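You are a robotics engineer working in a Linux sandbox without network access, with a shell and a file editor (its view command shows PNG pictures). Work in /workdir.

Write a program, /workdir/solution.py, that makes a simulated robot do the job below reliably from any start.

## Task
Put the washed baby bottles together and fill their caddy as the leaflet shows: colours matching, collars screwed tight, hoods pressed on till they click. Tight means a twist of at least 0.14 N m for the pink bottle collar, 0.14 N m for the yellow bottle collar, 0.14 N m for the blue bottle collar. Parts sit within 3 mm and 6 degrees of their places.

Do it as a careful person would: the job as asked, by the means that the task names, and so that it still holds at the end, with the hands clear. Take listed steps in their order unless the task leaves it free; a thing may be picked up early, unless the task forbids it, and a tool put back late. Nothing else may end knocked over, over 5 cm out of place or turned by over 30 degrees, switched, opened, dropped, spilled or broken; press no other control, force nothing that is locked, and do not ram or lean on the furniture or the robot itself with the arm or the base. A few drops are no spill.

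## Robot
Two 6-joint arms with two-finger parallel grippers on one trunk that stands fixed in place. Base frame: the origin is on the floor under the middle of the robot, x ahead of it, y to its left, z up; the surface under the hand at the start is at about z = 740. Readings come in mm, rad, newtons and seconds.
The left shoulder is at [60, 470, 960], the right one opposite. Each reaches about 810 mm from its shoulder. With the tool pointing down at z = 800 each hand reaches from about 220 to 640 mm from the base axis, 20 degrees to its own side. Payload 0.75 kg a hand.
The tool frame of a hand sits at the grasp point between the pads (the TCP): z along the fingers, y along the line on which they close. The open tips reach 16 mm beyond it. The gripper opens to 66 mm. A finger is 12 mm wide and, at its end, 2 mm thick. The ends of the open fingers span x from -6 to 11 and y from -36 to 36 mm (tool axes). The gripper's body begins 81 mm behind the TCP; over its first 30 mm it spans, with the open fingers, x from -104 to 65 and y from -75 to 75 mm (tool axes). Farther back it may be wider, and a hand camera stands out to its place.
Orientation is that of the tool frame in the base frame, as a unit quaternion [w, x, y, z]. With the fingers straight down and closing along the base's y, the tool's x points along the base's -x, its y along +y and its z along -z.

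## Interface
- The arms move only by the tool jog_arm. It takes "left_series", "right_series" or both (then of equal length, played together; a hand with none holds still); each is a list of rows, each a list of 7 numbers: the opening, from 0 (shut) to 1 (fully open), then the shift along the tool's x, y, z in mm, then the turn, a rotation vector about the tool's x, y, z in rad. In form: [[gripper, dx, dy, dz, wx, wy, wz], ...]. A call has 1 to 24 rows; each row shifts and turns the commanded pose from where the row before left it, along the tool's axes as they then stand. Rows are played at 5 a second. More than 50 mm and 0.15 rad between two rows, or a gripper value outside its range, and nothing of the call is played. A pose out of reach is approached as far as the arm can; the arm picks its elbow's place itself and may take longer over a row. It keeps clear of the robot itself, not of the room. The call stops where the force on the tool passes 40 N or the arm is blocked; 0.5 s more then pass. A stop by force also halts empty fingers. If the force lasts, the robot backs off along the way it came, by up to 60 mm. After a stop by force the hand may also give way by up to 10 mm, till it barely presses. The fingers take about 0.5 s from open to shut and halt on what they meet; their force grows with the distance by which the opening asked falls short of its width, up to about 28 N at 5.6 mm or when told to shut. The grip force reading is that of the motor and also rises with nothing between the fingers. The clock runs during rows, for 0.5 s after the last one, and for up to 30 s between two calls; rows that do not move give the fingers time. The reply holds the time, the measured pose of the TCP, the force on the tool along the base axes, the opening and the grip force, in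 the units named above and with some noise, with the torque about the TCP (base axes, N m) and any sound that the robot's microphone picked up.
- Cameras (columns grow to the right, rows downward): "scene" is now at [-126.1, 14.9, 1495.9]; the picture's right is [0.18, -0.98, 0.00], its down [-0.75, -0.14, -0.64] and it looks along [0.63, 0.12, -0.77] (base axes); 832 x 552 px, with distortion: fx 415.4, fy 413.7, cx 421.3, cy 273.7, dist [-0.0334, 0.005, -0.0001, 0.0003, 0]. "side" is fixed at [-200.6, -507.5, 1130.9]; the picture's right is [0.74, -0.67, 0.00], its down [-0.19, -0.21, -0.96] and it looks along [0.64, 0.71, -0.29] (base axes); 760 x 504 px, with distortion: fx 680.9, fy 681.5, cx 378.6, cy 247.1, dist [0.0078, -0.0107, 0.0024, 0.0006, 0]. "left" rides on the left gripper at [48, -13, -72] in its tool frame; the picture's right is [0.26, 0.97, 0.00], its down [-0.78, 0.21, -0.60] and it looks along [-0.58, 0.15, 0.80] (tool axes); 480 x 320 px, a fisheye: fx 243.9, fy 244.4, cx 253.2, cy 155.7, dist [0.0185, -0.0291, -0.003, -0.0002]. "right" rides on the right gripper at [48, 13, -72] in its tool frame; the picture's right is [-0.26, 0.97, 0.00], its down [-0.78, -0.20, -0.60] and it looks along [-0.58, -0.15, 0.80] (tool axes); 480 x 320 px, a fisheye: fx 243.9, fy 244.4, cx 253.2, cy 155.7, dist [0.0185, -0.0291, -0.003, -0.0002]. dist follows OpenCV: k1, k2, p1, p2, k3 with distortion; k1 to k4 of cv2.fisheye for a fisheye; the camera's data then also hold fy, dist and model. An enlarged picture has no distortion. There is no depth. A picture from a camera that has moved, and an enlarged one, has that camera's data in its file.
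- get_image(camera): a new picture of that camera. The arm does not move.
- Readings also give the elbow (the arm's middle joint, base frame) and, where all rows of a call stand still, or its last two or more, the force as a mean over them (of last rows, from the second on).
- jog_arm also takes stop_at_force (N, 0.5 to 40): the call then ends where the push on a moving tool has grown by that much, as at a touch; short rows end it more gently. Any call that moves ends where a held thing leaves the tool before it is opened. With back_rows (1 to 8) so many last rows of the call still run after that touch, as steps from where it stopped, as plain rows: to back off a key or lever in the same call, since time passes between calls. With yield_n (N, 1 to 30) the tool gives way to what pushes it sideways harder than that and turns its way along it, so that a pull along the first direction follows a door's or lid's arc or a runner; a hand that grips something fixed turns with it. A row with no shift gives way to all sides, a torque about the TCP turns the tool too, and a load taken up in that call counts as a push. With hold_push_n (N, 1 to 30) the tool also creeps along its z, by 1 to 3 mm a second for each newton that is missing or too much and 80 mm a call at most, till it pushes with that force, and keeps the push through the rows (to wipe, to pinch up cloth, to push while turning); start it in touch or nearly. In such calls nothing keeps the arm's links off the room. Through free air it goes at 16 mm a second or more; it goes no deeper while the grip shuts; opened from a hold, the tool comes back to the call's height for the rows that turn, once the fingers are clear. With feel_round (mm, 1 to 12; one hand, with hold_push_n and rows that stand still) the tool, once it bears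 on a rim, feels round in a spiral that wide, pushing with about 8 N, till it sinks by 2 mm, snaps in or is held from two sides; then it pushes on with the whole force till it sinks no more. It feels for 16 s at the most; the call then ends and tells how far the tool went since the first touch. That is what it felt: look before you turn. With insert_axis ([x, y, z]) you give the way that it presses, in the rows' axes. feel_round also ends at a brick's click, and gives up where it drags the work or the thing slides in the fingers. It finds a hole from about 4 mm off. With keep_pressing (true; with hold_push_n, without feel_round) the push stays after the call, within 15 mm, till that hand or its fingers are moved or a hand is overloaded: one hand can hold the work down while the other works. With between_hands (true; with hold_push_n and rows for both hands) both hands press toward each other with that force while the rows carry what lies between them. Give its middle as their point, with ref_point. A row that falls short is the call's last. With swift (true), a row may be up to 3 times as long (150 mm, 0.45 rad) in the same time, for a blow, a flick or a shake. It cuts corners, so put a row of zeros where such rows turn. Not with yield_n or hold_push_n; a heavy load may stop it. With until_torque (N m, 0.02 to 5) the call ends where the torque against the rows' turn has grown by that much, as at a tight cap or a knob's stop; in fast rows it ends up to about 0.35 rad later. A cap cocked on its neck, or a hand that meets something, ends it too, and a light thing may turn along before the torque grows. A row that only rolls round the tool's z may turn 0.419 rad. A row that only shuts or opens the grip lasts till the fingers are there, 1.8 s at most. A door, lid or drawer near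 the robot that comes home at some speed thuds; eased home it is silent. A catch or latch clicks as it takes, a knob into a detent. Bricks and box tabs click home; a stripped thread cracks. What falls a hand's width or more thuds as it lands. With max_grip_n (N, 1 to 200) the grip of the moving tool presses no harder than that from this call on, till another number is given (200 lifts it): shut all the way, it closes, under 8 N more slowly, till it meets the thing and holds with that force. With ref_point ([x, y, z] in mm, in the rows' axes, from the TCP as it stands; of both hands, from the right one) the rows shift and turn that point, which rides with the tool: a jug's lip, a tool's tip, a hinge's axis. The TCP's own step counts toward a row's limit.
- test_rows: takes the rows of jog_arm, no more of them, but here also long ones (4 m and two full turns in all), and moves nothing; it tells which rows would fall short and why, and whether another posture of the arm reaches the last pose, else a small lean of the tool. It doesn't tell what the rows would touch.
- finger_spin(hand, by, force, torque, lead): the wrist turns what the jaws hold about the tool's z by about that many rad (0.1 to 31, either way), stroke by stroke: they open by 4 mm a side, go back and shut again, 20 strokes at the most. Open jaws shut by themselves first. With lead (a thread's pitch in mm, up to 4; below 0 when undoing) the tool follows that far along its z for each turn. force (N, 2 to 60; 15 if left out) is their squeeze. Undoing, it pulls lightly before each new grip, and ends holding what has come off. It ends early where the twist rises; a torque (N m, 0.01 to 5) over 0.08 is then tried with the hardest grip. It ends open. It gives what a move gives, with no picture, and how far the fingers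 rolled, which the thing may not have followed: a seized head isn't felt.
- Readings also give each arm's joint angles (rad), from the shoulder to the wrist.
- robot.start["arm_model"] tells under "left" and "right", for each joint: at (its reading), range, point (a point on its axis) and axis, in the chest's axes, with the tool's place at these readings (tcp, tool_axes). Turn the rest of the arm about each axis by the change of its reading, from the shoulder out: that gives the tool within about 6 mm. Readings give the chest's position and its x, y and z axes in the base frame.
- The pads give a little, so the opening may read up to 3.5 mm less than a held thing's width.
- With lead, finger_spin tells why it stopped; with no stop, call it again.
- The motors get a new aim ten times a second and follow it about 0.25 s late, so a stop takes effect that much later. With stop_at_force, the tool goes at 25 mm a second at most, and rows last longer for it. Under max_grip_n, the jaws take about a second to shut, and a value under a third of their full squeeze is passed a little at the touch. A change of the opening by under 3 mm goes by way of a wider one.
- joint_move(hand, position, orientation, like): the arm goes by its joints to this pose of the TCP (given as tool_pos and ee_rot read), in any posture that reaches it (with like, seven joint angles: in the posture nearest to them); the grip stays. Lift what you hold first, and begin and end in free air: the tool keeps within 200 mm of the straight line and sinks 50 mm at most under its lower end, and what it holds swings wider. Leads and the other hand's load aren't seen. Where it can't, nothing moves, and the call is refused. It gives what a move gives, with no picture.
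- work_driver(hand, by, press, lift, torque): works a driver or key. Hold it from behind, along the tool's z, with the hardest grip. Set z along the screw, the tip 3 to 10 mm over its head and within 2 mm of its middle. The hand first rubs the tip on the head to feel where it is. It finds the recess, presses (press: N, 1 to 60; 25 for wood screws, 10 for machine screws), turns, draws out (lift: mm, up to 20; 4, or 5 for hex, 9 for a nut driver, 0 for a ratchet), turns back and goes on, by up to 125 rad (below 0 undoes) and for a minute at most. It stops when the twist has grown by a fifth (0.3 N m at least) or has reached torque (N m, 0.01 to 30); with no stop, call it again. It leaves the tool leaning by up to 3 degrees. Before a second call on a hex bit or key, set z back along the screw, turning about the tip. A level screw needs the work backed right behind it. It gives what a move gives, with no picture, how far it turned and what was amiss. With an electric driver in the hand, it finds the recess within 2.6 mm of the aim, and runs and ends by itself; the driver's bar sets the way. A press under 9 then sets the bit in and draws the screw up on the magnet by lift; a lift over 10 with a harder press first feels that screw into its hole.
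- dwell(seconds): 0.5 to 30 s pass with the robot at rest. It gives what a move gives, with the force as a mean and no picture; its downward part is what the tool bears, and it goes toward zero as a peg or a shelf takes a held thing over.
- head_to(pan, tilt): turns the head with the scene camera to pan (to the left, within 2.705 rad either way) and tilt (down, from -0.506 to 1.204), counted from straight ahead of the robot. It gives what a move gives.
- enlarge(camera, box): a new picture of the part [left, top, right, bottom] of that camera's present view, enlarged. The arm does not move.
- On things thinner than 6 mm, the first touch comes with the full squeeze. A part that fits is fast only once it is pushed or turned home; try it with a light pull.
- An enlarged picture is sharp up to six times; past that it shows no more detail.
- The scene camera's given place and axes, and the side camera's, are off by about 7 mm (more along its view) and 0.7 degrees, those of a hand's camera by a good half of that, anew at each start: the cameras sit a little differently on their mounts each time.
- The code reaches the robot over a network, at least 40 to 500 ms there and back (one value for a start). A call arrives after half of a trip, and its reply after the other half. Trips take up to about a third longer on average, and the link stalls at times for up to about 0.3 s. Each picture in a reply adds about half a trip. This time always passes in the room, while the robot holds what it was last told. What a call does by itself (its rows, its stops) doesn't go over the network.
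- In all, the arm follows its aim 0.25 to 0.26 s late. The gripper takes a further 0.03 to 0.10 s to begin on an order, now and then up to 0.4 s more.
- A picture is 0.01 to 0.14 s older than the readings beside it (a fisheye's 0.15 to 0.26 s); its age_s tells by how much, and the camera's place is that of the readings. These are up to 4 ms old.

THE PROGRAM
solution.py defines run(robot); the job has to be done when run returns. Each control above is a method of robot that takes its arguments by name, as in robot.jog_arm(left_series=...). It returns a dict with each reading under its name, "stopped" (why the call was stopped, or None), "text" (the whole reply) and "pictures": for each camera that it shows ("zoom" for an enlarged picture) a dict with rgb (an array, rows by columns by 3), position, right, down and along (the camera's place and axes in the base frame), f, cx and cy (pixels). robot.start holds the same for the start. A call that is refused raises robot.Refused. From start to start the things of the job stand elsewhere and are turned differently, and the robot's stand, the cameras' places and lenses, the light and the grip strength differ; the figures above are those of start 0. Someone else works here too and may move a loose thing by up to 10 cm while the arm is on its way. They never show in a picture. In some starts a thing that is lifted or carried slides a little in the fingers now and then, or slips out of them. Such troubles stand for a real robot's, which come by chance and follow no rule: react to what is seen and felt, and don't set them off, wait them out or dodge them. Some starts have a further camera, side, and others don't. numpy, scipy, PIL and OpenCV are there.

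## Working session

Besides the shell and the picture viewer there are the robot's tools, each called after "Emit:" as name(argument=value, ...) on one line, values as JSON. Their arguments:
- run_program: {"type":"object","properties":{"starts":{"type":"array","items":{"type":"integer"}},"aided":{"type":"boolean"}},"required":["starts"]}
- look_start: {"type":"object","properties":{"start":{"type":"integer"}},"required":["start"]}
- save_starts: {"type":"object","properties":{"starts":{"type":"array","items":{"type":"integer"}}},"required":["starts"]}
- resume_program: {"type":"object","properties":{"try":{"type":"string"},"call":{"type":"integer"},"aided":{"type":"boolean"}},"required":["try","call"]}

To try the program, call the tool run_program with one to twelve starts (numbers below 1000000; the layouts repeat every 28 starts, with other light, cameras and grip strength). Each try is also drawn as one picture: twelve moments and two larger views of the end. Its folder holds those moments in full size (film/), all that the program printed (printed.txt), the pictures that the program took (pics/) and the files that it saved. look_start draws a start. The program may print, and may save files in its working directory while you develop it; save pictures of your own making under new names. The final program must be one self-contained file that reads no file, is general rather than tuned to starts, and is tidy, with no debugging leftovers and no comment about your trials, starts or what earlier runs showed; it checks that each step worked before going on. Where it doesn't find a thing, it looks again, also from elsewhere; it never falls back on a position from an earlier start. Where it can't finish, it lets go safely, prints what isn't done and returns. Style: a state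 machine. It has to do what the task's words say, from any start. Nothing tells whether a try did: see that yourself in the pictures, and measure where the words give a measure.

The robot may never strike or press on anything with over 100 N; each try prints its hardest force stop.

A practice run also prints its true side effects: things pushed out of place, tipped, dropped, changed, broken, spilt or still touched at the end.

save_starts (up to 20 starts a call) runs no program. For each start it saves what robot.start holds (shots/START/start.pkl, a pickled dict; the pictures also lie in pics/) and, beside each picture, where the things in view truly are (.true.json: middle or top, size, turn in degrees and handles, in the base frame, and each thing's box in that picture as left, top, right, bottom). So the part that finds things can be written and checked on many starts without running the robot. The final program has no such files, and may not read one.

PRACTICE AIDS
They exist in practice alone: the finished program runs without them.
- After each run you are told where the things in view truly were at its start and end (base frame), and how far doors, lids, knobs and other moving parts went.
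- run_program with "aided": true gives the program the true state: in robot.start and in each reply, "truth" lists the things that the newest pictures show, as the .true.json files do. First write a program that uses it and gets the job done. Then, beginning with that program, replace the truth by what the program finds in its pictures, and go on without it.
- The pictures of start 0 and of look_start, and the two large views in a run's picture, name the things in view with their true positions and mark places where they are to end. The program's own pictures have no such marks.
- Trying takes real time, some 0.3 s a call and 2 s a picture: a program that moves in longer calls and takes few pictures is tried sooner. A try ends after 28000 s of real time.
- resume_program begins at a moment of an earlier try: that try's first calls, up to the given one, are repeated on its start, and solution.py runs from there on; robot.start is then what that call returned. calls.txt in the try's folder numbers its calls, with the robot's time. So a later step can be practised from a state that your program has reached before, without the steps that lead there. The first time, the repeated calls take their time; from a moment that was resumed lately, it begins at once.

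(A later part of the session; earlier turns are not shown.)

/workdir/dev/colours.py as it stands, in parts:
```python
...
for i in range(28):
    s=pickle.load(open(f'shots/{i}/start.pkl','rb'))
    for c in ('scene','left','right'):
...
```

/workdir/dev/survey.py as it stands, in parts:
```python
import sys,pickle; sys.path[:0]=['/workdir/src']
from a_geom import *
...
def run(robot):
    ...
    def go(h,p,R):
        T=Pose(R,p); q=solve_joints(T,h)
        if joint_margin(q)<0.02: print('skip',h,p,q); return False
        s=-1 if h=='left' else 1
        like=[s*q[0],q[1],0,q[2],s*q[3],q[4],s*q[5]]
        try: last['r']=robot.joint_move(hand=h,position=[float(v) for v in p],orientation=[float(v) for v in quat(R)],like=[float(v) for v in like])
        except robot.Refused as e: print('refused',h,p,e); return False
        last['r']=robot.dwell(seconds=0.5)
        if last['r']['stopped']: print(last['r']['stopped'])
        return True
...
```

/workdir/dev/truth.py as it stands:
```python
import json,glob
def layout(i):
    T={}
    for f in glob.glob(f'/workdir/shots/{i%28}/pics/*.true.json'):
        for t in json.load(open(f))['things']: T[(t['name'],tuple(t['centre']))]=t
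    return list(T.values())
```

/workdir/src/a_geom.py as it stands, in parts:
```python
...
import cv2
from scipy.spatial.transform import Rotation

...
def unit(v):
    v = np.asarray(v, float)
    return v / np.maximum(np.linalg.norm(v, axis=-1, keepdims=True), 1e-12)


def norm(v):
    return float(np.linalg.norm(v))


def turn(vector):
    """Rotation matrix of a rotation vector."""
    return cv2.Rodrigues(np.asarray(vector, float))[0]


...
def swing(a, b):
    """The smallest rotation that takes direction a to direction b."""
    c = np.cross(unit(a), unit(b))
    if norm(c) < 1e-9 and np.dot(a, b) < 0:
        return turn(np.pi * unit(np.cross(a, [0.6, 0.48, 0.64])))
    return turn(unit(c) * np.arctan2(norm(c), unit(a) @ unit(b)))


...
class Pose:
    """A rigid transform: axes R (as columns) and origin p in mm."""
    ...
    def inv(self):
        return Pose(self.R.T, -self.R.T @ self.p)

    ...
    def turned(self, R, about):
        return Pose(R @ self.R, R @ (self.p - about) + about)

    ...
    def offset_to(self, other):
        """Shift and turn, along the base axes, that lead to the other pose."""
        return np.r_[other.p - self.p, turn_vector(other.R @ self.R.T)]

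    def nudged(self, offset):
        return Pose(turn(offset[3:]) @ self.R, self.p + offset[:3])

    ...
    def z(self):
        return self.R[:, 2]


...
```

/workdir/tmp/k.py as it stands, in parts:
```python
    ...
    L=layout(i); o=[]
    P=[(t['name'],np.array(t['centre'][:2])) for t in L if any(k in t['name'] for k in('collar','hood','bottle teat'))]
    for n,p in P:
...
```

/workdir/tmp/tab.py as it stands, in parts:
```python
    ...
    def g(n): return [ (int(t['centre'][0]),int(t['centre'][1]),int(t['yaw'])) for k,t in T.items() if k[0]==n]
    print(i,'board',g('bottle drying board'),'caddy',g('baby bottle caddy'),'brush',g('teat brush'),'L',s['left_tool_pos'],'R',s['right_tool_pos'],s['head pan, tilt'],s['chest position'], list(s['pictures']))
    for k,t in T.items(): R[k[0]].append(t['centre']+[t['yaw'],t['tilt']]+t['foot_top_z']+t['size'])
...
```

View /workdir/tmp/a.png

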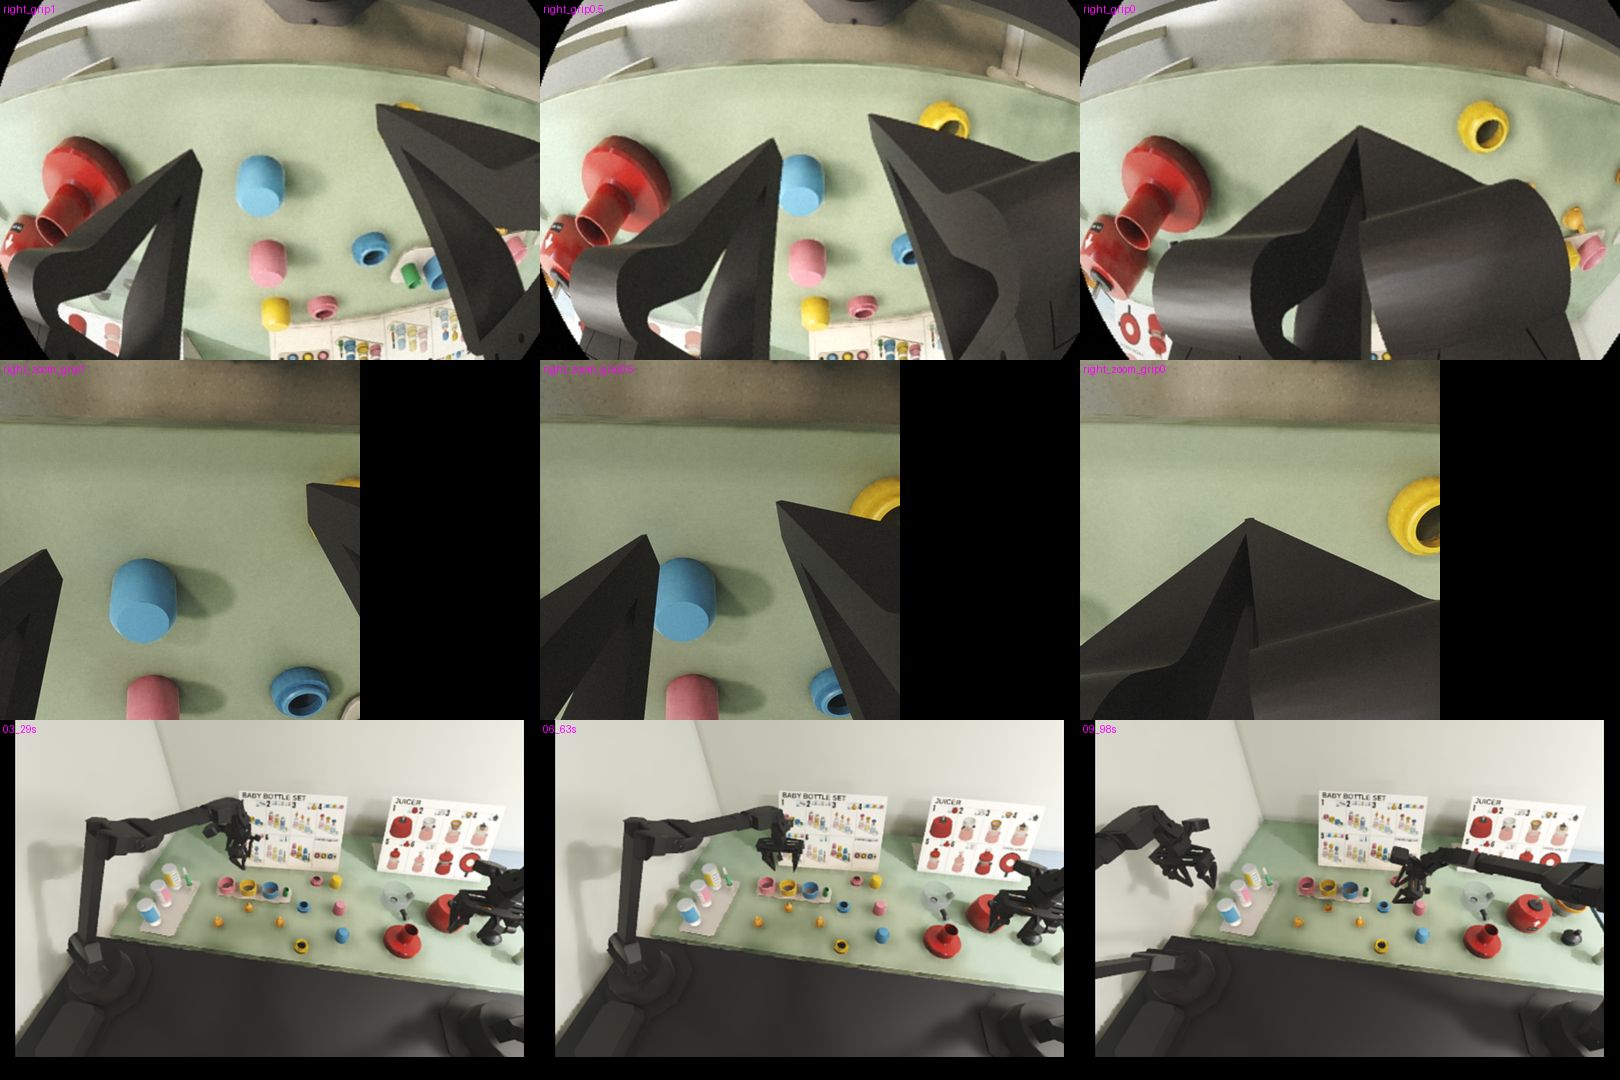

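```bash
cd /workdir; cat > src/b_vision.py <<'E'
from a_geom import *


# ------------------------------------------------------------------ pictures

# Hue in degrees, its half width, and the least chroma of each paint in a balanced picture.
PAINTS = {'pink': (-2, 38, 0.12), 'orange': (68, 30, 0.33), 'yellow': (76, 30, 0.36),
          'green': (178, 32, 0.24), 'blue': (232, 34, 0.17)}
TABLE_COLOUR = np.array([0.9, 1.0, 0.88])


def ramp(value, low, high):
    return np.clip((value - low) / (high - low), 0, 1)


def paint_share(rgb, paint):
    """How much each colour looks like a paint, from 0 to 1."""
    top = np.maximum(rgb.max(-1), 1)
    u = (rgb[..., 0] - rgb[..., 1]) / top
    v = ((rgb[..., 0] + rgb[..., 1]) / 2 - rgb[..., 2]) / top
    chroma = np.hypot(u, v)
    if paint == 'black':
        return ramp(top, 115, 80) * ramp(chroma * top, 30, 18)
    if paint == 'white':
        return ramp(top, 90, 150) * ramp(np.hypot(u - 0.01, v), 0.13, 0.06)
    hue, width, least = PAINTS[paint]
    off = np.abs((np.degrees(np.arctan2(v, u)) - hue + 180) % 360 - 180)
    return ramp(off, width * 1.3, width * 0.8) * ramp(chroma, least * 0.6, least * 1.2) * ramp(top, 30, 55)


def table_gains(rgb):
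    """Channel gains that give the table, the greenest large area, its usual colour."""
    px = rgb[::3, ::3].reshape(-1, 3).astype(float)
    px = px[(px.max(1) > 70) & (px.max(1) < 245)]
    green = 1 - (0.7 * px[:, 0] + 0.3 * px[:, 2]) / np.maximum(px[:, 1], 1)
    table = px[(green > 0.045) & (green < 0.25) & (px[:, 2] < 1.04 * px[:, 1])]
    if len(table) < 0.05 * rgb.size / 27:
        return None
    return TABLE_COLOUR / np.median(table / table[:, 1:2], axis=0)


class Frame:
    """A pose that is being estimated, with its prior: spreads in mm and degrees along the base axes."""

    def __init__(self, pose, shift=0.0, tilt=0.0, axes=np.eye(3)):
        self.pose = self.prior = pose
        spread = np.r_[np.broadcast_to(shift, 3), np.radians(np.broadcast_to(tilt, 3))]
        self.free = bool(spread.any())
        both = np.kron(np.eye(2), axes)
        self.information = both @ np.diag(np.maximum(spread, [1e-3] * 3 + [1e-5] * 3) ** -2.0) @ both.T
        self.covariance = np.linalg.inv(self.information)


class View:
    """A picture with its lens and the pose of its camera."""

    def __init__(self, picture, gains=None):
        self.rgb = picture['rgb'].astype(np.float32) * np.float32(1 if gains is None else gains)
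        self.size = np.array(self.rgb.shape[1::-1])
        axes = np.column_stack([picture['right'], picture['down'], picture['along']])
        self.given = Pose(Rotation.from_matrix(axes).as_matrix(), picture['position'])
        self.frame = Frame(self.given)
        self.focal = np.array([picture['f'], picture.get('fy', picture['f'])])
        self.centre = np.array([picture['cx'], picture['cy']])
        self.model = picture.get('model')
        self.dist = np.array(picture.get('dist', np.zeros(5)), float)
        self.blockers = []
        self.shares = {}

    @property
    def eye(self):
        return self.frame.pose.p

    def project(self, points):
        q = (np.atleast_2d(points) - self.eye) @ self.frame.pose.R
        k = self.dist
        if self.model == 'fisheye':
            r = np.maximum(np.hypot(q[:, 0], q[:, 1]), 1e-9)
            a = np.minimum(np.arctan2(r, q[:, 2]), 1.45)
            xy = q[:, :2] * (a * np.polyval([k[3], k[2], k[1], k[0], 1], a * a) / r)[:, None]
        else:
            x, y = np.clip(q[:, :2] / np.maximum(q[:, 2:], 1e-3), -3, 3).T
            r2 = x * x + y * y
            g = np.polyval([k[4], k[1], k[0], 1], r2)
            xy = np.column_stack([x * g + 2 * k[2] * x * y + k[3] * (r2 + 2 * x * x),
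                                  y * g + 2 * k[3] * x * y + k[2] * (r2 + 2 * y * y)])
        return xy * self.focal + self.centre

    def rays(self, pixels):
        xy = ((np.atleast_2d(pixels) - self.centre) / self.focal).reshape(-1, 1, 2)
        undo = cv2.fisheye.undistortPoints if self.model == 'fisheye' else cv2.undistortPoints
        xy = undo(xy, np.eye(3), self.dist).reshape(-1, 2)
        return unit(np.column_stack([xy, np.ones(len(xy))])) @ self.frame.pose.R.T

    def on_level(self, pixels, z):
        d = self.rays(pixels)
        return self.eye + d * ((z - self.eye[2]) / np.minimum(d[:, 2], -1e-3))[:, None]

    def shows(self, pixels, margin=3):
        inside = ((pixels >= margin) & (pixels <= self.size - 1 - margin)).all(1)
        if self.model == 'fisheye':
            inside &= np.linalg.norm(pixels - self.centre, axis=1) < 0.97 * self.focal[0]
        return inside

    def scale_at(self, point):
        """Pixels per mm."""
        return self.focal[0] / max(norm(point - self.eye), 1)

    def share(self, paint):
        if paint not in self.shares:
            self.shares[paint] = paint_share(cv2.GaussianBlur(self.rgb, (0, 0), 0.7), paint).astype(np.float32)
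        return self.shares[paint]


def sample(image, pixels):
    return cv2.remap(image, pixels[..., 0].astype(np.float32), pixels[..., 1].astype(np.float32),
                     cv2.INTER_LINEAR, borderMode=cv2.BORDER_REPLICATE)


# -------------------------------------------------------------------- shapes

class Shape:
    """A solid of revolution about z. The profile (radius, height) runs with the material on its left."""

    def __init__(self, profile, white=(), unseen=()):
        self.profile = np.array(profile, float)
        self.edges = np.diff(self.profile, axis=0)
        self.normals = unit(np.column_stack([self.edges[:, 1], -self.edges[:, 0]]))
        self.white = np.isin(np.arange(len(self.edges)), white)
        self.unseen = np.isin(np.arange(len(self.edges)), unseen)
        self.radius, self.height = self.profile.max(0)

    def blocks(self, start, direction, far=1e5):
        """Which rays meet the solid between their start and the distance `far`."""
        r0, z0 = self.profile[:-1].T
        dz = np.where(np.abs(self.edges[:, 1]) < 1e-3, 1e-3, self.edges[:, 1])
        slope = self.edges[:, 0] / dz
        a0, a1 = r0 + slope * (start[:, 2:] - z0), slope * direction[:, 2:]
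        A = (direction[:, :2] ** 2).sum(1)[:, None] - a1 ** 2
        B = (start[:, :2] * direction[:, :2]).sum(1)[:, None] - a0 * a1
        disc = B * B - A * ((start[:, :2] ** 2).sum(1)[:, None] - a0 ** 2)
        hit = np.zeros(len(start), bool)
        for sign in (-1, 1):
            t = (sign * np.sqrt(np.maximum(disc, 0)) - B) / np.where(np.abs(A) < 1e-12, 1e-12, A)
            s = (start[:, 2:] + t * direction[:, 2:] - z0) / dz
            hit |= ((disc > 0) & (t > 0) & (t < np.reshape(far, (-1, 1))) & (s >= 0) & (s <= 1)).any(1)
        return hit

    def contour(self, eye, step):
        """Visible edge points: places, tangents, outward directions, is-outline, is-white."""
        rho, facing = np.hypot(*eye[:2]), np.arctan2(eye[1], eye[0])
        parts = []

        def add(rz, phi, along, out, rim, white):
            def spin(v):
                v = np.broadcast_to(v, (len(phi), 2))
                return np.column_stack([v[:, 0] * np.cos(phi), v[:, 0] * np.sin(phi), v[:, 1]])
            tangent = np.column_stack([-np.sin(phi), np.cos(phi), 0 * phi]) if along is None else spin(along)
            parts.append((spin(rz), tangent, spin(unit(out)), np.broadcast_to(rim, len(phi)),
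                          np.broadcast_to(white, len(phi))))

        for k, (corner, edge, n) in enumerate(zip(self.profile, self.edges, self.normals)):
            c = (n @ corner - n[1] * eye[2]) / max(n[0] * rho, 1e-9)
            if n[0] > 0.05 and abs(c) < 1 and not self.unseen[k]:
                count = max(1, int(norm(edge) / step))
                s = np.tile((np.arange(count) + 0.5) / count, 2)
                phi = facing + np.repeat([-1, 1], count) * np.arccos(c)
                add(corner + s[:, None] * edge, phi, unit(edge), n, True, self.white[k])
            if k == 0 or (self.unseen[k] and self.unseen[k - 1]):
                continue
            phi = np.linspace(0, 2 * np.pi, max(8, int(2 * np.pi * corner[0] / step)), endpoint=False)
            toward = np.column_stack([rho * np.cos(phi - facing) - corner[0], 0 * phi + eye[2] - corner[1]])
            before, after = toward @ self.normals[k - 1] > 0, toward @ n > 0
            rim = before != after
            add(corner, phi[rim], None, n + self.normals[k - 1], True,
                np.where(after[rim], self.white[k], self.white[k - 1]))
            if self.white[k] != self.white[k - 1]:
                out = unit(edge) if self.white[k] else -unit(self.edges[k - 1])
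                add(corner + 0.1 * n, phi[before & after], None, out + 0.5 * n, True, False)
            elif n @ self.normals[k - 1] < 0.8:
                add(corner, phi[before & after], None, n + self.normals[k - 1], False, self.white[k])
        point, tangent, out, rim, white = (np.concatenate(column) for column in zip(*parts))
        start = point + 0.1 * out
        direction = unit(eye - start)
        seen = ~self.blocks(start, direction)
        outline = rim & (~self.blocks(point + 0.4 * out, -direction) | (self.white.any() & ~white))
        return point[seen], tangent[seen], out[seen], outline[seen], white[seen]


class Wedge:
    """A convex solid given by its corners, with some edges that show against the background."""

    def __init__(self, corners, edges=()):
        self.corners = np.array(corners, float)
        self.planes = ConvexHull(self.corners).equations
        self.edges = edges
        self.radius = np.linalg.norm(self.corners, axis=1).max()

    def blocks(self, start, direction, far=1e5):
        gap = -(start @ self.planes[:, :3].T + self.planes[:, 3])
        rate = direction @ self.planes[:, :3].T
        t = gap / np.where(np.abs(rate) < 1e-9, 1e-9, rate)
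        enter, leave = np.where(rate < 0, t, 0).max(1), np.where(rate >= 0, t, np.inf).min(1)
        return np.maximum(enter, 0) < np.minimum(leave, far)

    def contour(self, eye, step):
        point, tangent = [], []
        for a, b, share in self.edges:
            edge = self.corners[b] - self.corners[a]
            s = np.arange(0.6, norm(edge) * share - 0.6, step)
            point.append(self.corners[a] + s[:, None] * unit(edge))
            tangent.append(np.tile(unit(edge), (len(s), 1)))
        point, tangent = np.concatenate(point), np.concatenate(tangent)
        out = unit(np.cross(tangent, point - eye))
        out *= np.sign(((point - self.corners.mean(0)) * out).sum(1))[:, None]
        return point, tangent, out, np.ones(len(point), bool), np.zeros(len(point), bool)


class Body:
    """A painted shape that rides on a frame."""

    def __init__(self, shape, paint, frame, local=Pose()):
        self.shape, self.paint, self.frame, self.local = shape, paint, frame, local
        self.support = self.visible = 0

    @property
    def pose(self):
        return self.frame.pose @ self.local

    @property
    def match(self):
        """Share of the visible outline that was found in the pictures."""
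        return self.support / max(self.visible, 8)

    def hides(self, points, eye):
        back = self.pose.inv()
        start = back(points)
        way = back(eye) - start
        return self.shape.blocks(start, unit(way), np.linalg.norm(way, axis=1))


# ------------------------------------------------------------------- fitting

def visible_contour(view, body, others, spacing=3.0):
    """Edge points of a body that nothing known hides, with their pixels and outward normals."""
    pose = body.pose
    step = max(spacing / view.scale_at(pose.p), 0.5)
    point, tangent, out, outline, white = body.shape.contour(pose.inv()(view.eye), step)
    point, tangent, out = pose(point), tangent @ pose.R.T, out @ pose.R.T
    pixel = view.project(point)
    keep = view.shows(pixel)
    for other in others:
        if other is not body and keep.any():
            keep[keep] = ~other.hides(point[keep] + 0.3 * out[keep], view.eye)
    point, tangent, out, pixel = point[keep], tangent[keep], out[keep], pixel[keep]
    along = unit(view.project(point + 0.1 * tangent) - pixel)
    normal = np.column_stack([along[:, 1], -along[:, 0]])
    normal *= np.where(((view.project(point + 0.1 * out) - pixel) * normal).sum(1) < 0, -1, 1)[:, None]
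    return point, pixel, normal, outline[keep], white[keep]


def find_edges(view, paint, pixel, normal, outline, white, reach):
    """Distance along each normal to the likeliest edge, and the trust in it."""
    pad = 7
    s = np.arange(-2 * reach - pad, 2 * reach + pad + 1) / 2
    line = pixel[:, None] + s[None, :, None] * normal[:, None]
    side = np.column_stack([-normal[:, 1], normal[:, 0]])[:, None]
    rgb = sum(sample(view.rgb, line + k * side) for k in (-1.2, 0, 1.2)) / 3
    share = paint_share(rgb, paint)
    if white.any():
        share[white] = paint_share(rgb[white], 'white')
    n = len(s) - 2 * pad

    def beside(values, sign):
        return sum(values[:, pad + sign * k:pad + sign * k + n] for k in (3, 5, 7)) / 3

    slope = np.linalg.norm(rgb[:, pad + 2:pad + 2 + n] - rgb[:, pad - 2:pad - 2 + n], axis=2)
    inner, outer = beside(share, -1), beside(share, 1)
    fitness = np.where(outline[:, None], 0.25 * inner + 0.75 * np.maximum(inner - outer, 0),
                       0.4 * np.maximum(inner, outer))
    fitness = np.where(white[:, None], np.maximum(fitness, 0.1), fitness)
    score = slope * fitness
    s, rows = s[pad:-pad], np.arange(len(pixel))
    peak = np.pad((slope[:, 1:-1] >= slope[:, :-2]) & (slope[:, 1:-1] >= slope[:, 2:]), ((0, 0), (1, 1)))
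    best = np.clip((np.sqrt(score) * peak * np.exp(-0.5 * (s / reach) ** 2)).argmax(1), 1, n - 2)
    a, b, c = slope[rows, best - 1], slope[rows, best], slope[rows, best + 1]
    distance = s[best] + 0.5 * np.clip(0.5 * (a - c) / np.minimum(a - 2 * b + c, -1e-6), -1, 1)
    return distance, ramp(score[rows, best], 1.5, 14) * peak[rows, best]


def fit(views, bodies, reaches=(10, 7, 5, 3, 2, 2), scenery=()):
    """Move the free frames of views and bodies till the bodies' edges lie on those in the pictures."""
    frames = list({id(o.frame): o.frame for o in (*views, *bodies) if o.frame.free}.values())
    slot = {id(f): slice(6 * i, 6 * i + 6) for i, f in enumerate(frames)}
    for reach in reaches:
        rows, gaps, trusts, owners, outlines = [], [], [], [], []
        for view in views:
            for index, body in enumerate(bodies):
                point, pixel, normal, outline, white = visible_contour(
                    view, body, [*bodies, *scenery, *view.blockers])
                use = outline | (reach <= 3)
                if not use.any():
                    continue
                point, pixel, normal, outline, white = (v[use] for v in (point, pixel, normal, outline, white))
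                gap, trust = find_edges(view, body.paint, pixel, normal, outline, white, reach)
                pull = np.column_stack([((view.project(point + 0.01 * e) - pixel) * normal).sum(1) * 100
                                        for e in (X, Y, Z)])
                row = np.zeros((len(point), 6 * len(frames)))
                for frame, sign in ((body.frame, 1), (view.frame, -1)):
                    if frame.free:
                        row[:, slot[id(frame)]] += sign * np.hstack([pull, np.cross(point - frame.pose.p, pull)])
                rows.append(row), gaps.append(gap), trusts.append(trust), outlines.append(outline)
                owners.append(np.full(len(gap), index))
        if not rows:
            break
        J, gap, trust, owner, outline = (np.concatenate(v) for v in (rows, gaps, trusts, owners, outlines))
        change = np.zeros(J.shape[1])
        if frames:
            prior = block_diag(*[f.information for f in frames])
            back = np.concatenate([f.pose.offset_to(f.prior) for f in frames])
            for width in (1.0, 0.6, 0.4, 0.3, 0.3):
                weight = trust / (1 + ((gap - J @ change) / (width * reach)) ** 2) ** 2 / (1 + reach / 4) ** 2
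                H = J.T @ (weight[:, None] * J) + prior
                change = np.linalg.solve(H, J.T @ (weight * gap) + prior @ back)
            covariance = np.linalg.inv(H)
            for frame in frames:
                part = slot[id(frame)]
                frame.pose, frame.covariance = frame.pose.nudged(change[part]), covariance[part, part]
        found = outline & (trust > 0.15) & (np.abs(gap - J @ change) < 1.2)
        for index, body in enumerate(bodies):
            body.visible, body.support = int((outline & (owner == index)).sum()), int((found & (owner == index)).sum())


def best_shift(view, bodies, reach, scenery=()):
    """The shift in the picture that best lays the bodies' outlines on their paints, and its merit."""
    stride = max(1, round(reach / 30))
    total, count = 0, 0
    offsets = np.arange(-reach, reach + 1, stride)
    for body in bodies:
        _, pixel, normal, outline, white = visible_contour(view, body, [*bodies, *scenery, *view.blockers], 5)
        use = outline & ~white
        depth = np.clip(0.1 * body.shape.radius * view.scale_at(body.pose.p), 2, 5)
        share = np.pad(view.share(body.paint), reach + 8)
        for centre, way in zip(pixel[use], normal[use]):
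            for sign in (1, -1):
                u, v = np.round(centre - sign * depth * way).astype(int) + 8
                total = total + (1.0 if sign > 0 else -0.8) * share[v:v + 2 * reach + 1:stride, u:u + 2 * reach + 1:stride]
        count += use.sum()
    if count < 6:
        return np.zeros(2), 0.0
    merit = total / count
    v, u = np.unravel_index((merit - 0.12 * (offsets ** 2 + offsets[:, None] ** 2) / reach ** 2).argmax(), merit.shape)
    return np.array([offsets[u], offsets[v]], float), float(merit[v, u])


def aim_view(view, bodies, reach, scenery=()):
    """Turn the view's camera so that the bodies roughly fall on their paints."""
    shift, merit = best_shift(view, bodies, reach, scenery)
    pixels = view.project([b.pose.p for b in bodies])
    if view.shows(pixels, -20).any():
        middle = pixels[view.shows(pixels, -20)].mean(0)
        now, then = view.rays([middle + shift, middle])
        view.frame.pose = view.frame.pose.turned(swing(now, then), view.eye)
    return merit
E
sed -i 's/^from scipy.spatial.transform import Rotation/from scipy.linalg import block_diag\nfrom scipy.spatial import ConvexHull\nfrom scipy.spatial.transform import Rotation/' src/a_geom.py
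cat > src/c_parts.py <<'E'
from b_vision import *


# ------------------------------------------------------------- the bottle set

TABLE = 740.0
BOTTLE = Shape([(0, 0), (23.2, 0), (26.1, 4.2), (26.1, 12), (26.1, 77.5), (19, 89), (19, 105), (15, 105),
                (15, 89), (0, 89)], white=(0, 1, 2, 4, 5, 6, 7, 8), unseen=(7, 8))
TEAT = Shape([(0, 0), (13.5, 0), (13.5, 3.3), (18.5, 3.3), (18.5, 5.9), (13.4, 5.9), (13.4, 16.4), (10.2, 22.7),
              (5.1, 26.4), (5.5, 34.5), (3.6, 39), (0, 39)], unseen=(0, 1))
COLLAR = Shape([(20, 15), (20, 0), (23.7, 0), (23.7, 15.2), (18.9, 15.2), (18.9, 20.2), (17.5, 21.6), (14.6, 21.6),
                (14.6, 15), (20, 15)], unseen=(0,))
HOOD = Shape([(0, 0), (22.5, 0), (21.5, 33.7), (16, 42), (0, 42)])
CUP = Shape([(27, 0), (32, 0), (32, 31.5), (30.5, 32), (27, 26), (27, 0)])
TUBE = Shape([(8, 0), (12, 0), (12, 30), (10, 30.5), (8, 27), (8, 0)])
E
cat > dev/util.py <<'E'
import sys,pickle,json; sys.path[:0]=['/workdir/src','/workdir/dev']
from c_parts import *
from PIL import Image
from truth import layout
np.set_printoptions(suppress=True, precision=2, linewidth=170)
def overlay(view,bodies,scenery=(),k=2,text=None):
    im=cv2.resize(np.clip(view.rgb,0,255).astype(np.uint8),None,fx=k,fy=k,interpolation=cv2.INTER_CUBIC)
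    for b in bodies:
        _,px,n,o,w=visible_contour(view,b,[*bodies,*scenery,*view.blockers],4)
        for p,oo in zip((px+.5)*k-.5,o): cv2.circle(im,(int(round(p[0])),int(round(p[1]))),1,(255,0,0) if oo else (0,0,255),-1)
    if text: cv2.putText(im,text,(5,20),0,.6,(255,0,255),2)
    return im
def sheet(ims,nc,out='/workdir/tmp/a.png',w=None):
    if w: ims=[cv2.resize(i,(w,int(i.shape[0]*w/i.shape[1])),interpolation=cv2.INTER_AREA) for i in ims]
    H=max(i.shape[0] for i in ims); W=max(i.shape[1] for i in ims)
    ims=[np.pad(i,((0,H-i.shape[0]),(0,W-i.shape[1]),(0,0))) for i in ims]
    while len(ims)%nc: ims.append(ims[0]*0)
    Image.fromarray(np.vstack([np.hstack(ims[i:i+nc]) for i in range(0,len(ims),nc)])).save(out)
def readpose(r,h):
    e=r[h+'_ee_rot']; return Pose(Rotation.from_quat(list(e[1:])+[e[0]]).as_matrix(),r[h+'_tool_pos'])
FLIP=turn(X*np.pi)
def true_bodies(start,sig=0.3):
    B=[]
    for t in layout(start):
        n=t['name']; c=t['centre']; col=n.split()[0]
        F=lambda R,z: Frame(Pose(R,[c[0],c[1],z]),(sig,sig,0))
        if n.endswith('baby bottle'): B.append(Body(BOTTLE,col,F(FLIP,853)))
        elif n=='bottle teat': B.append(Body(TEAT,'orange',F(None,740)))
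        elif n.endswith('collar'): B.append(Body(COLLAR,col,F(None,740)))
        elif n.endswith('hood'): B.append(Body(HOOD,col,F(None,740)))
    for col,y in (('pink',279),('yellow',195),('blue',111)): B.append(Body(CUP,col,Frame(Pose(None,[495,y,748]),(1,1,1))))
    B.append(Body(TUBE,'green',Frame(Pose(None,[495,51,748]),(1,1,1))))
    return B
E
cat > tmp/t1.py <<'E'
import sys; sys.path.insert(0,'dev')
from util import *
import time
st=int(sys.argv[1]); L=pickle.load(open(f'runs/005_start{st}/log.pkl','rb')); ims=[]
for h,tag,r,p in L:
    if h not in('left','right') or tag: continue
    t0=time.time()
    v=View(p,table_gains(p['rgb'])); v.frame=Frame(v.given,15,5); B=true_bodies(st,0.0)
    m=aim_view(v,B,40); fit([v],B,(14,10,7,5,3,2,2))
    M=readpose(r,h); T=v.frame.pose@(v.given.inv()@M); o=M.offset_to(T)
    print(h,M.p,'err',o[:3],np.degrees(o[3:]),f'{m:.2f}',sum(b.support for b in B),sum(b.visible for b in B),f'{time.time()-t0:.1f}s')
    ims.append(overlay(v,B,k=1.5))
sheet([ims[i] for i in (0,2,5,12,19,24)],2)
E
python3 tmp/t1.py 0
```

```text
left [395.5 333.  925.4] err [-1.57 -3.43  2.16] [-5.01  0.54 -0.4 ] 0.27 374 748 0.5s
left [476.9 262.7 893.3] err [-1.2   1.21  2.73] [-5.51  0.76 -0.88] 0.57 362 483 0.5s
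left [495.9 196.6 852.5] err [-2.65  0.42  5.33] [-4.84  0.65 -0.8 ] 0.67 369 453 0.4s
left [476.9 131.1 892.3] err [-1.22  0.35  4.56] [-5.19  2.37 -1.47] 0.62 390 546 0.5s
left [491.6 195.7 962.3] err [1.82 2.3  2.73] [-6.1   2.5  -2.42] 0.58 376 483 0.5s
left [489.2 196.9 915.3] err [ 0.86 -0.46  5.76] [-5.39  1.5  -1.41] 0.56 392 531 0.7s
left [488.8 196.2 913.6] err [-5.27 -2.06  3.18] [-5.55  1.07 -1.98] 0.35 403 598 0.6s
left [488.2 196.8 912.1] err [ 0.33 -3.02  4.83] [-5.61  1.53 -1.54] 0.42 396 588 0.6s
left [378.6 153.  886. ] err [-2.06 -0.64  3.05] [-5.01  2.26 -0.29] 0.33 456 672 0.5s
left [326.6  62.6 893.2] err [-0.86  0.21  3.84] [-4.61  3.59 -0.88] 0.40 442 609 0.5s
left [298.3 201.  941.2] err [-4.98 -1.33  3.04] [-4.86  2.78 -0.66] 0.37 436 825 0.6s
left [378.1 200.1 897.4] err [0.21 6.41 3.64] [-2.97  0.35  1.02] 0.48 422 571 0.6s
left [446.6  65.4 870.7] err [ 6.79 10.01  6.5 ] [-2.34  0.74  1.18] 0.52 326 391 0.5s
left [419.7 201.4 916.7] err [-13.37   8.08  -4.56] [-2.89  2.33 -0.8 ] 0.58 310 484 0.4s
left [398.1 250.4 920.4] err [7.15 5.17 9.25] [-3.8  -1.96  1.76] 0.70 378 485 0.5s
left [398.1 202.  924.3] err [-1.32 -0.73  4.04] [-6.88  1.57 -0.83] 0.44 467 752 0.6s
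left [476.2 197.3 893. ] err [-0.36  0.81  4.3 ] [-5.5   2.05 -1.07] 0.58 379 514 0.4s
left [ 250.9  469.7 1017. ] err [ 0.72 -6.33  2.32] [-5.61 -1.75 -2.18] 0.26 257 580 0.5s
right [ 326.1 -155.   893.9] err [-3.61  6.86 -3.1 ] [ 5.29  1.32 -2.36] 0.22 273 438 0.5s
right [ 417.  -122.8  892.5] err [-2.08  6.2  -3.27] [ 5.44  1.4  -1.73] 0.23 294 505 0.5s
right [347.6 -22.8 892.2] err [-4.58  7.61 -1.34] [ 4.85  2.66 -1.45] 0.23 481 804 0.6s
right [300.8 -50.4 964.1] err [-4.65  7.72 -0.45] [ 4.89  2.91 -1.13] 0.31 383 580 0.5s
right [378.9 -80.8 917.1] err [-3.89  6.76 -1.61] [ 4.67  1.49 -1.66] 0.63 271 317 0.4s
right [378.2 -81.9 913.2] err [-4.29  7.7  -1.82] [ 4.81  2.12 -1.53] 0.34 616 742 0.6s
right [ 476.8 -102.7  860.5] err [4.37 2.83 1.51] [ 4.67  1.09 -2.17] 0.28 328 440 0.4s
right [517.9 -99.9 845.4] err [ 8.41 -5.4   4.82] [ 3.99 -0.5  -3.68] 0.54 258 269 0.4s
right [395.4  -5.2 874.6] err [2.03 4.21 3.  ] [ 4.54  1.83 -2.11] 0.26 461 714 0.6s
right [399.1 -52.4 881.4] err [5.92 5.02 5.85] [ 4.16  0.79 -3.25] 0.45 462 607 0.5s
right [348.1 -64.2 910.3] err [-4.92  5.19 -3.88] [ 4.34  2.77 -1.32] 0.32 420 524 0.5s
right [300.1  -1.7 933.5] err [ 6.21 -2.99  1.68] [ 3.52 -0.43 -4.22] 0.39 279 406 0.4s
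right [ 247.  -154.1  887.9] err [-5.86  8.56 -3.27] [ 4.63  1.91 -2.54] 0.21 287 518 0.5s
```

View /workdir/tmp/a.png

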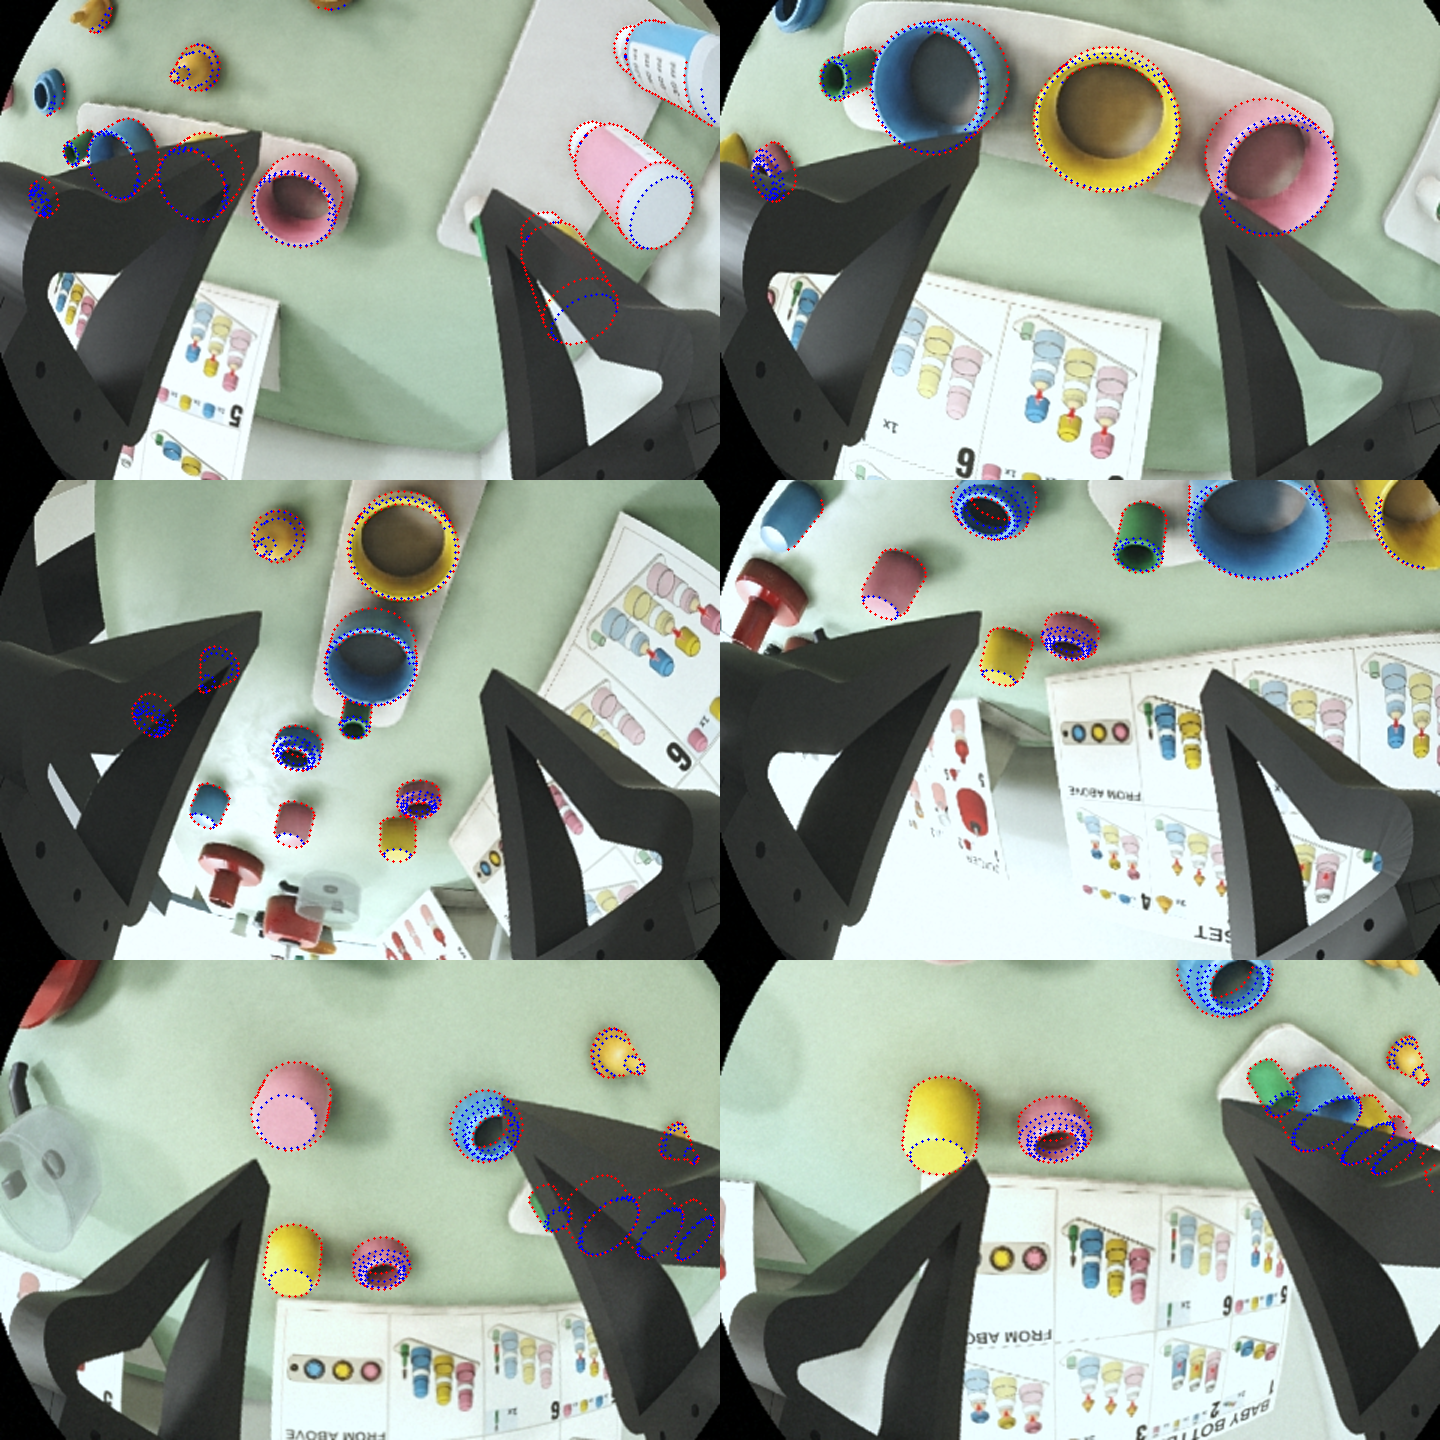

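```bash
cd /workdir; cat > dev/fingerfit.py <<'E'
import sys; sys.path.insert(0,'dev')
from util import *
from scipy.optimize import least_squares
MOUNT={'left':Pose(Rotation.from_matrix(np.array([0.256,0.9665,0,-0.776,0.2055,-0.596,-0.576,0.153,0.803]).reshape(3,3).T).as_matrix(),[48.4,-12.6,-72.2]),
       'right':Pose(Rotation.from_matrix(np.array([-0.256,0.9665,0,-0.776,-0.2055,-0.596,-0.576,-0.153,0.803]).reshape(3,3).T).as_matrix(),[48.4,12.6,-72.2])}
obs=[]
for i in range(28):
    s=pickle.load(open(f'shots/{i}/start.pkl','rb'))
    for h in ('left','right'): obs.append((View(s['pictures'][h]),h,s[h+'_grip_width'],(i,h)))
for st in (0,3,10):
    for h,tag,r,p in pickle.load(open(f'runs/005_start{st}/log.pkl','rb')):
        if tag in('grip1','grip0.5'): obs.append((View(p),'right',r['right_grip_width'],(st,'right')))
keys=sorted({o[3] for o in obs}); 
def corners(g,w,s):
    xa,xb,zt,t,xc,T,xd,y0=g; zb=-20
    c=np.array([[xa,0,zt],[xb,0,zt],[xa,t,zt],[xb,t,zt],[xc,0,zb],[xd,0,zb],[xc,T,zb],[xd,T,zb]],float); c[:,1]=s*(c[:,1]+w/2+y0); return c
EDG=[(0,1),(1,5),(2,6)]
g0=np.array([6,-4,16,1.0,17,12,-12,0]); x=np.r_[g0,np.zeros(6*len(keys))]
def cam(x,k,h): j=8+6*keys.index(k); return MOUNT[h].nudged(x[j:j+6]*[1,1,1,.01,.01,.01])
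def P(g,w): 
    out=[]
    for s in (-1,1):
        c=corners(g,w,s)
        for (a,b),n in zip(EDG,(6,14,14)):
            u=np.linspace(.12,.88,n)[:,None]; out.append(np.stack([c[a]+u*(c[b]-c[a]),np.tile(unit(c[b]-c[a]),(n,1)),np.tile(c.mean(0),(n,1))],1))
    return np.concatenate(out)
for it,reach in enumerate((25,20,14,10,6,4,3,2)):
    S=[]
    for v,h,w,k in obs:
        v.frame=Frame(cam(x,k,h)); p=P(x[:8],w); px=v.project(p[:,0]); al=unit(v.project(p[:,0]+.1*p[:,1])-px); n=np.column_stack([al[:,1],-al[:,0]])
        n*=np.sign(((px-v.project(p[:,2]))*n).sum(1))[:,None]
        d,t=find_edges(v,'black',px,n,np.ones(len(px),bool),np.zeros(len(px),bool),reach); S.append((px+d[:,None]*n,n,t*v.shows(px)))
    def res(x):
        R=[]
        for (v,h,w,k),(q,n,t) in zip(obs,S):
            v.frame.pose=cam(x,k,h); R.append(((v.project(P(x[:8],w)[:,0])-q)*n).sum(1)*t)
        return np.concatenate(R+[x[8:]/np.tile([2.5,2.5,2.5,.4,.4,.4],len(keys))*.5,(x[:8]-g0)/5*.5])
    from scipy.sparse import lil_matrix
    m=68; sp=lil_matrix((m*len(obs)+len(x),len(x)))
    for i,o in enumerate(obs): j=8+6*keys.index(o[3]); sp[i*m:(i+1)*m,:8]=1; sp[i*m:(i+1)*m,j:j+6]=1
    for j in range(len(x)-8): sp[m*len(obs)+j,8+j]=1
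    for j in range(8): sp[m*len(obs)+len(x)-8+j,j]=1
    x=least_squares(res,x,jac_sparsity=sp,loss='soft_l1',f_scale=max(reach/4,1),max_nfev=12).x
    print(reach,x[:8],np.median(np.abs(res(x)[:m*len(obs)])),x[8:].reshape(-1,6).mean(0),x[8:].reshape(-1,6).std(0),flush=True)
for h in('left','right'): print(h,np.mean([x[8+6*i:14+6*i] for i,k in enumerate(keys) if k[1]==h],0))
print({k:x[8+6*i:14+6*i] for i,k in enumerate(keys) if k[0] in(0,3,10)})
ims=[]
for i in (0,7,56,57,58,59):
    v,h,w,k=obs[i]; v.frame=Frame(cam(x,k,h)); F=Frame(Pose())
    ims.append(overlay(v,[Body(Wedge(corners(x[:8],w,s),[(a,b,1) for a,b in EDG]),'black',F) for s in(-1,1)],k=1))
sheet(ims,3)
E
time python3 dev/fingerfit.py
```

```text
25 [  6.79  -4.51  24.11  -0.83  17.88  12.05 -12.07   1.53] 0.2649085239751696 [-0.01  0.    3.02 -0.21  0.18 -0.2 ] [2.9  2.17 3.94 1.91 0.67 0.7 ]
20 [  6.58  -4.8   22.51  -1.04  16.72  11.91 -11.55   1.59] 0.21367040823578085 [ 0.    0.05  0.56 -0.14  0.   -0.18] [2.85 2.52 4.27 1.87 0.6  0.47]
14 [  6.67  -4.5   21.32  -0.72  16.61  11.65 -11.2    1.44] 0.19543032321343468 [ 0.    0.08 -0.13 -0.11 -0.01 -0.16] [2.86 2.51 4.24 1.78 0.49 0.51]
10 [  6.73  -4.35  21.14  -0.64  16.64  11.67 -11.08   1.35] 0.18283255750589583 [-0.    0.13 -0.1  -0.08 -0.   -0.13] [2.86 2.54 4.26 1.83 0.43 0.56]
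6 [  6.71  -4.33  21.34  -0.56  16.67  11.79 -11.14   1.35] 0.161412825088772 [ 0.01  0.13  0.09 -0.07  0.   -0.13] [2.85 2.62 4.29 1.96 0.43 0.62]
4 [  6.55  -4.54  21.74  -0.56  16.55  12.06 -11.46   1.5 ] 0.1464431925191681 [ 0.03  0.12  0.11 -0.08  0.01 -0.13] [2.85 2.7  4.31 2.07 0.43 0.68]
3 [  6.53  -4.57  21.72  -0.59  16.52  12.1  -11.5    1.52] 0.14630765697788728 [ 0.03  0.13  0.03 -0.08  0.   -0.12] [2.86 2.71 4.3  2.07 0.43 0.66]
2 [  6.44  -4.71  21.9   -0.64  16.48  12.1  -11.7    1.62] 0.1377127384302564 [ 0.04  0.12 -0.02 -0.09  0.   -0.12] [2.86 2.69 4.31 2.07 0.42 0.63]
left [-0.07  2.17  0.59  1.87 -0.06  0.27]
right [ 0.15 -1.92 -0.63 -2.04  0.06 -0.5 ]
{(0, 'left'): array([-0.68,  3.24, -0.46,  1.96, -0.04,  0.08]), (0, 'right'): array([-2.44, -2.99,  5.29, -3.11,  1.4 , -0.73]), (3, 'left'): array([ 0.15,  0.61, -1.56,  2.59, -0.16,  0.71]), (3, 'right'): array([-0.83, -1.14,  2.3 , -3.34,  0.25, -1.15]), (10, 'left'): array([-4.45,  0.46,  8.36,  2.23, -0.17,  0.09]), (10, 'right'): array([-1.06, -2.61, -1.3 , -3.11,  0.64, -0.73])}
real	0m39.446s
user	0m39.252s
sys	0m0.292s
```

View /workdir/tmp/a.png

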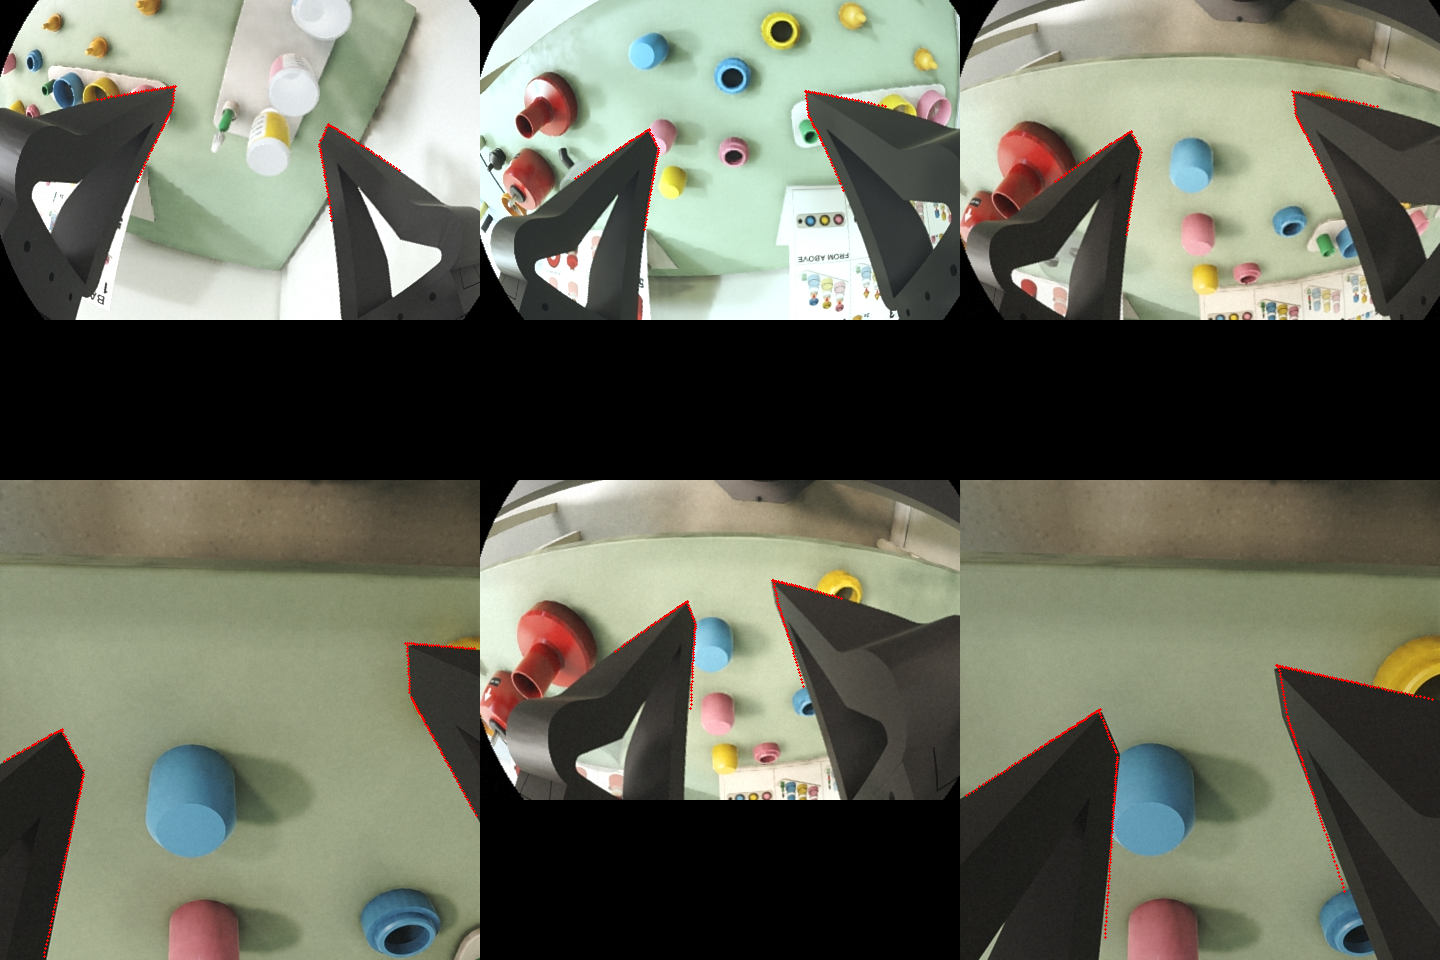

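```bash
cd /workdir; python3 - <<'E'
s=open('dev/fingerfit.py').read()
s=s.replace("xa,xb,zt,t,xc,T,xd,y0=g; zb=-20","xa,xb,zt,t,xc,T,xd,yb=g; zb=-20; y0=0")
s=s.replace("[xc,0,zb],[xd,0,zb]","[xc,yb,zb],[xd,yb,zb]").replace("g0=np.array([6,-4,16,1.0,17,12,-12,0])","g0=np.array([6,-4,16,1.0,17,12,-12,2])")
open('dev/fingerfit.py','w').write(s)
E
python3 dev/fingerfit.py | tail -5
```

```text
3 [  7.65  -2.13  17.1    2.19  15.29  17.46 -15.09   3.47] 0.09469391173210454 [ 0.04  0.2  -0.07 -0.05 -0.   -0.05] [3.03 2.19 4.15 0.32 0.25 0.36]
2 [  7.66  -2.13  17.1    2.17  15.28  17.47 -15.08   3.47] 0.09249255701657724 [ 0.04  0.2  -0.08 -0.05 -0.   -0.05] [3.03 2.19 4.15 0.32 0.25 0.36]
left [-0.07  0.5   0.45 -0.06 -0.04 -0.1 ]
right [ 0.16 -0.1  -0.6  -0.05  0.03  0.01]
{(0, 'left'): array([-0.68,  1.55, -0.61,  0.12, -0.02, -0.37]), (0, 'right'): array([-1.93, -1.06,  5.57, -0.93,  0.74, -0.08]), (3, 'left'): array([-0.01, -1.73, -1.43,  0.13, -0.05,  0.03]), (3, 'right'): array([-0.4 ,  1.57,  2.84, -0.51, -0.42, -0.17]), (10, 'left'): array([-4.64, -1.54,  8.18, -0.2 ,  0.06, -0.51]), (10, 'right'): array([-0.78, -0.08, -0.91, -0.57,  0.19,  0.15])}
```

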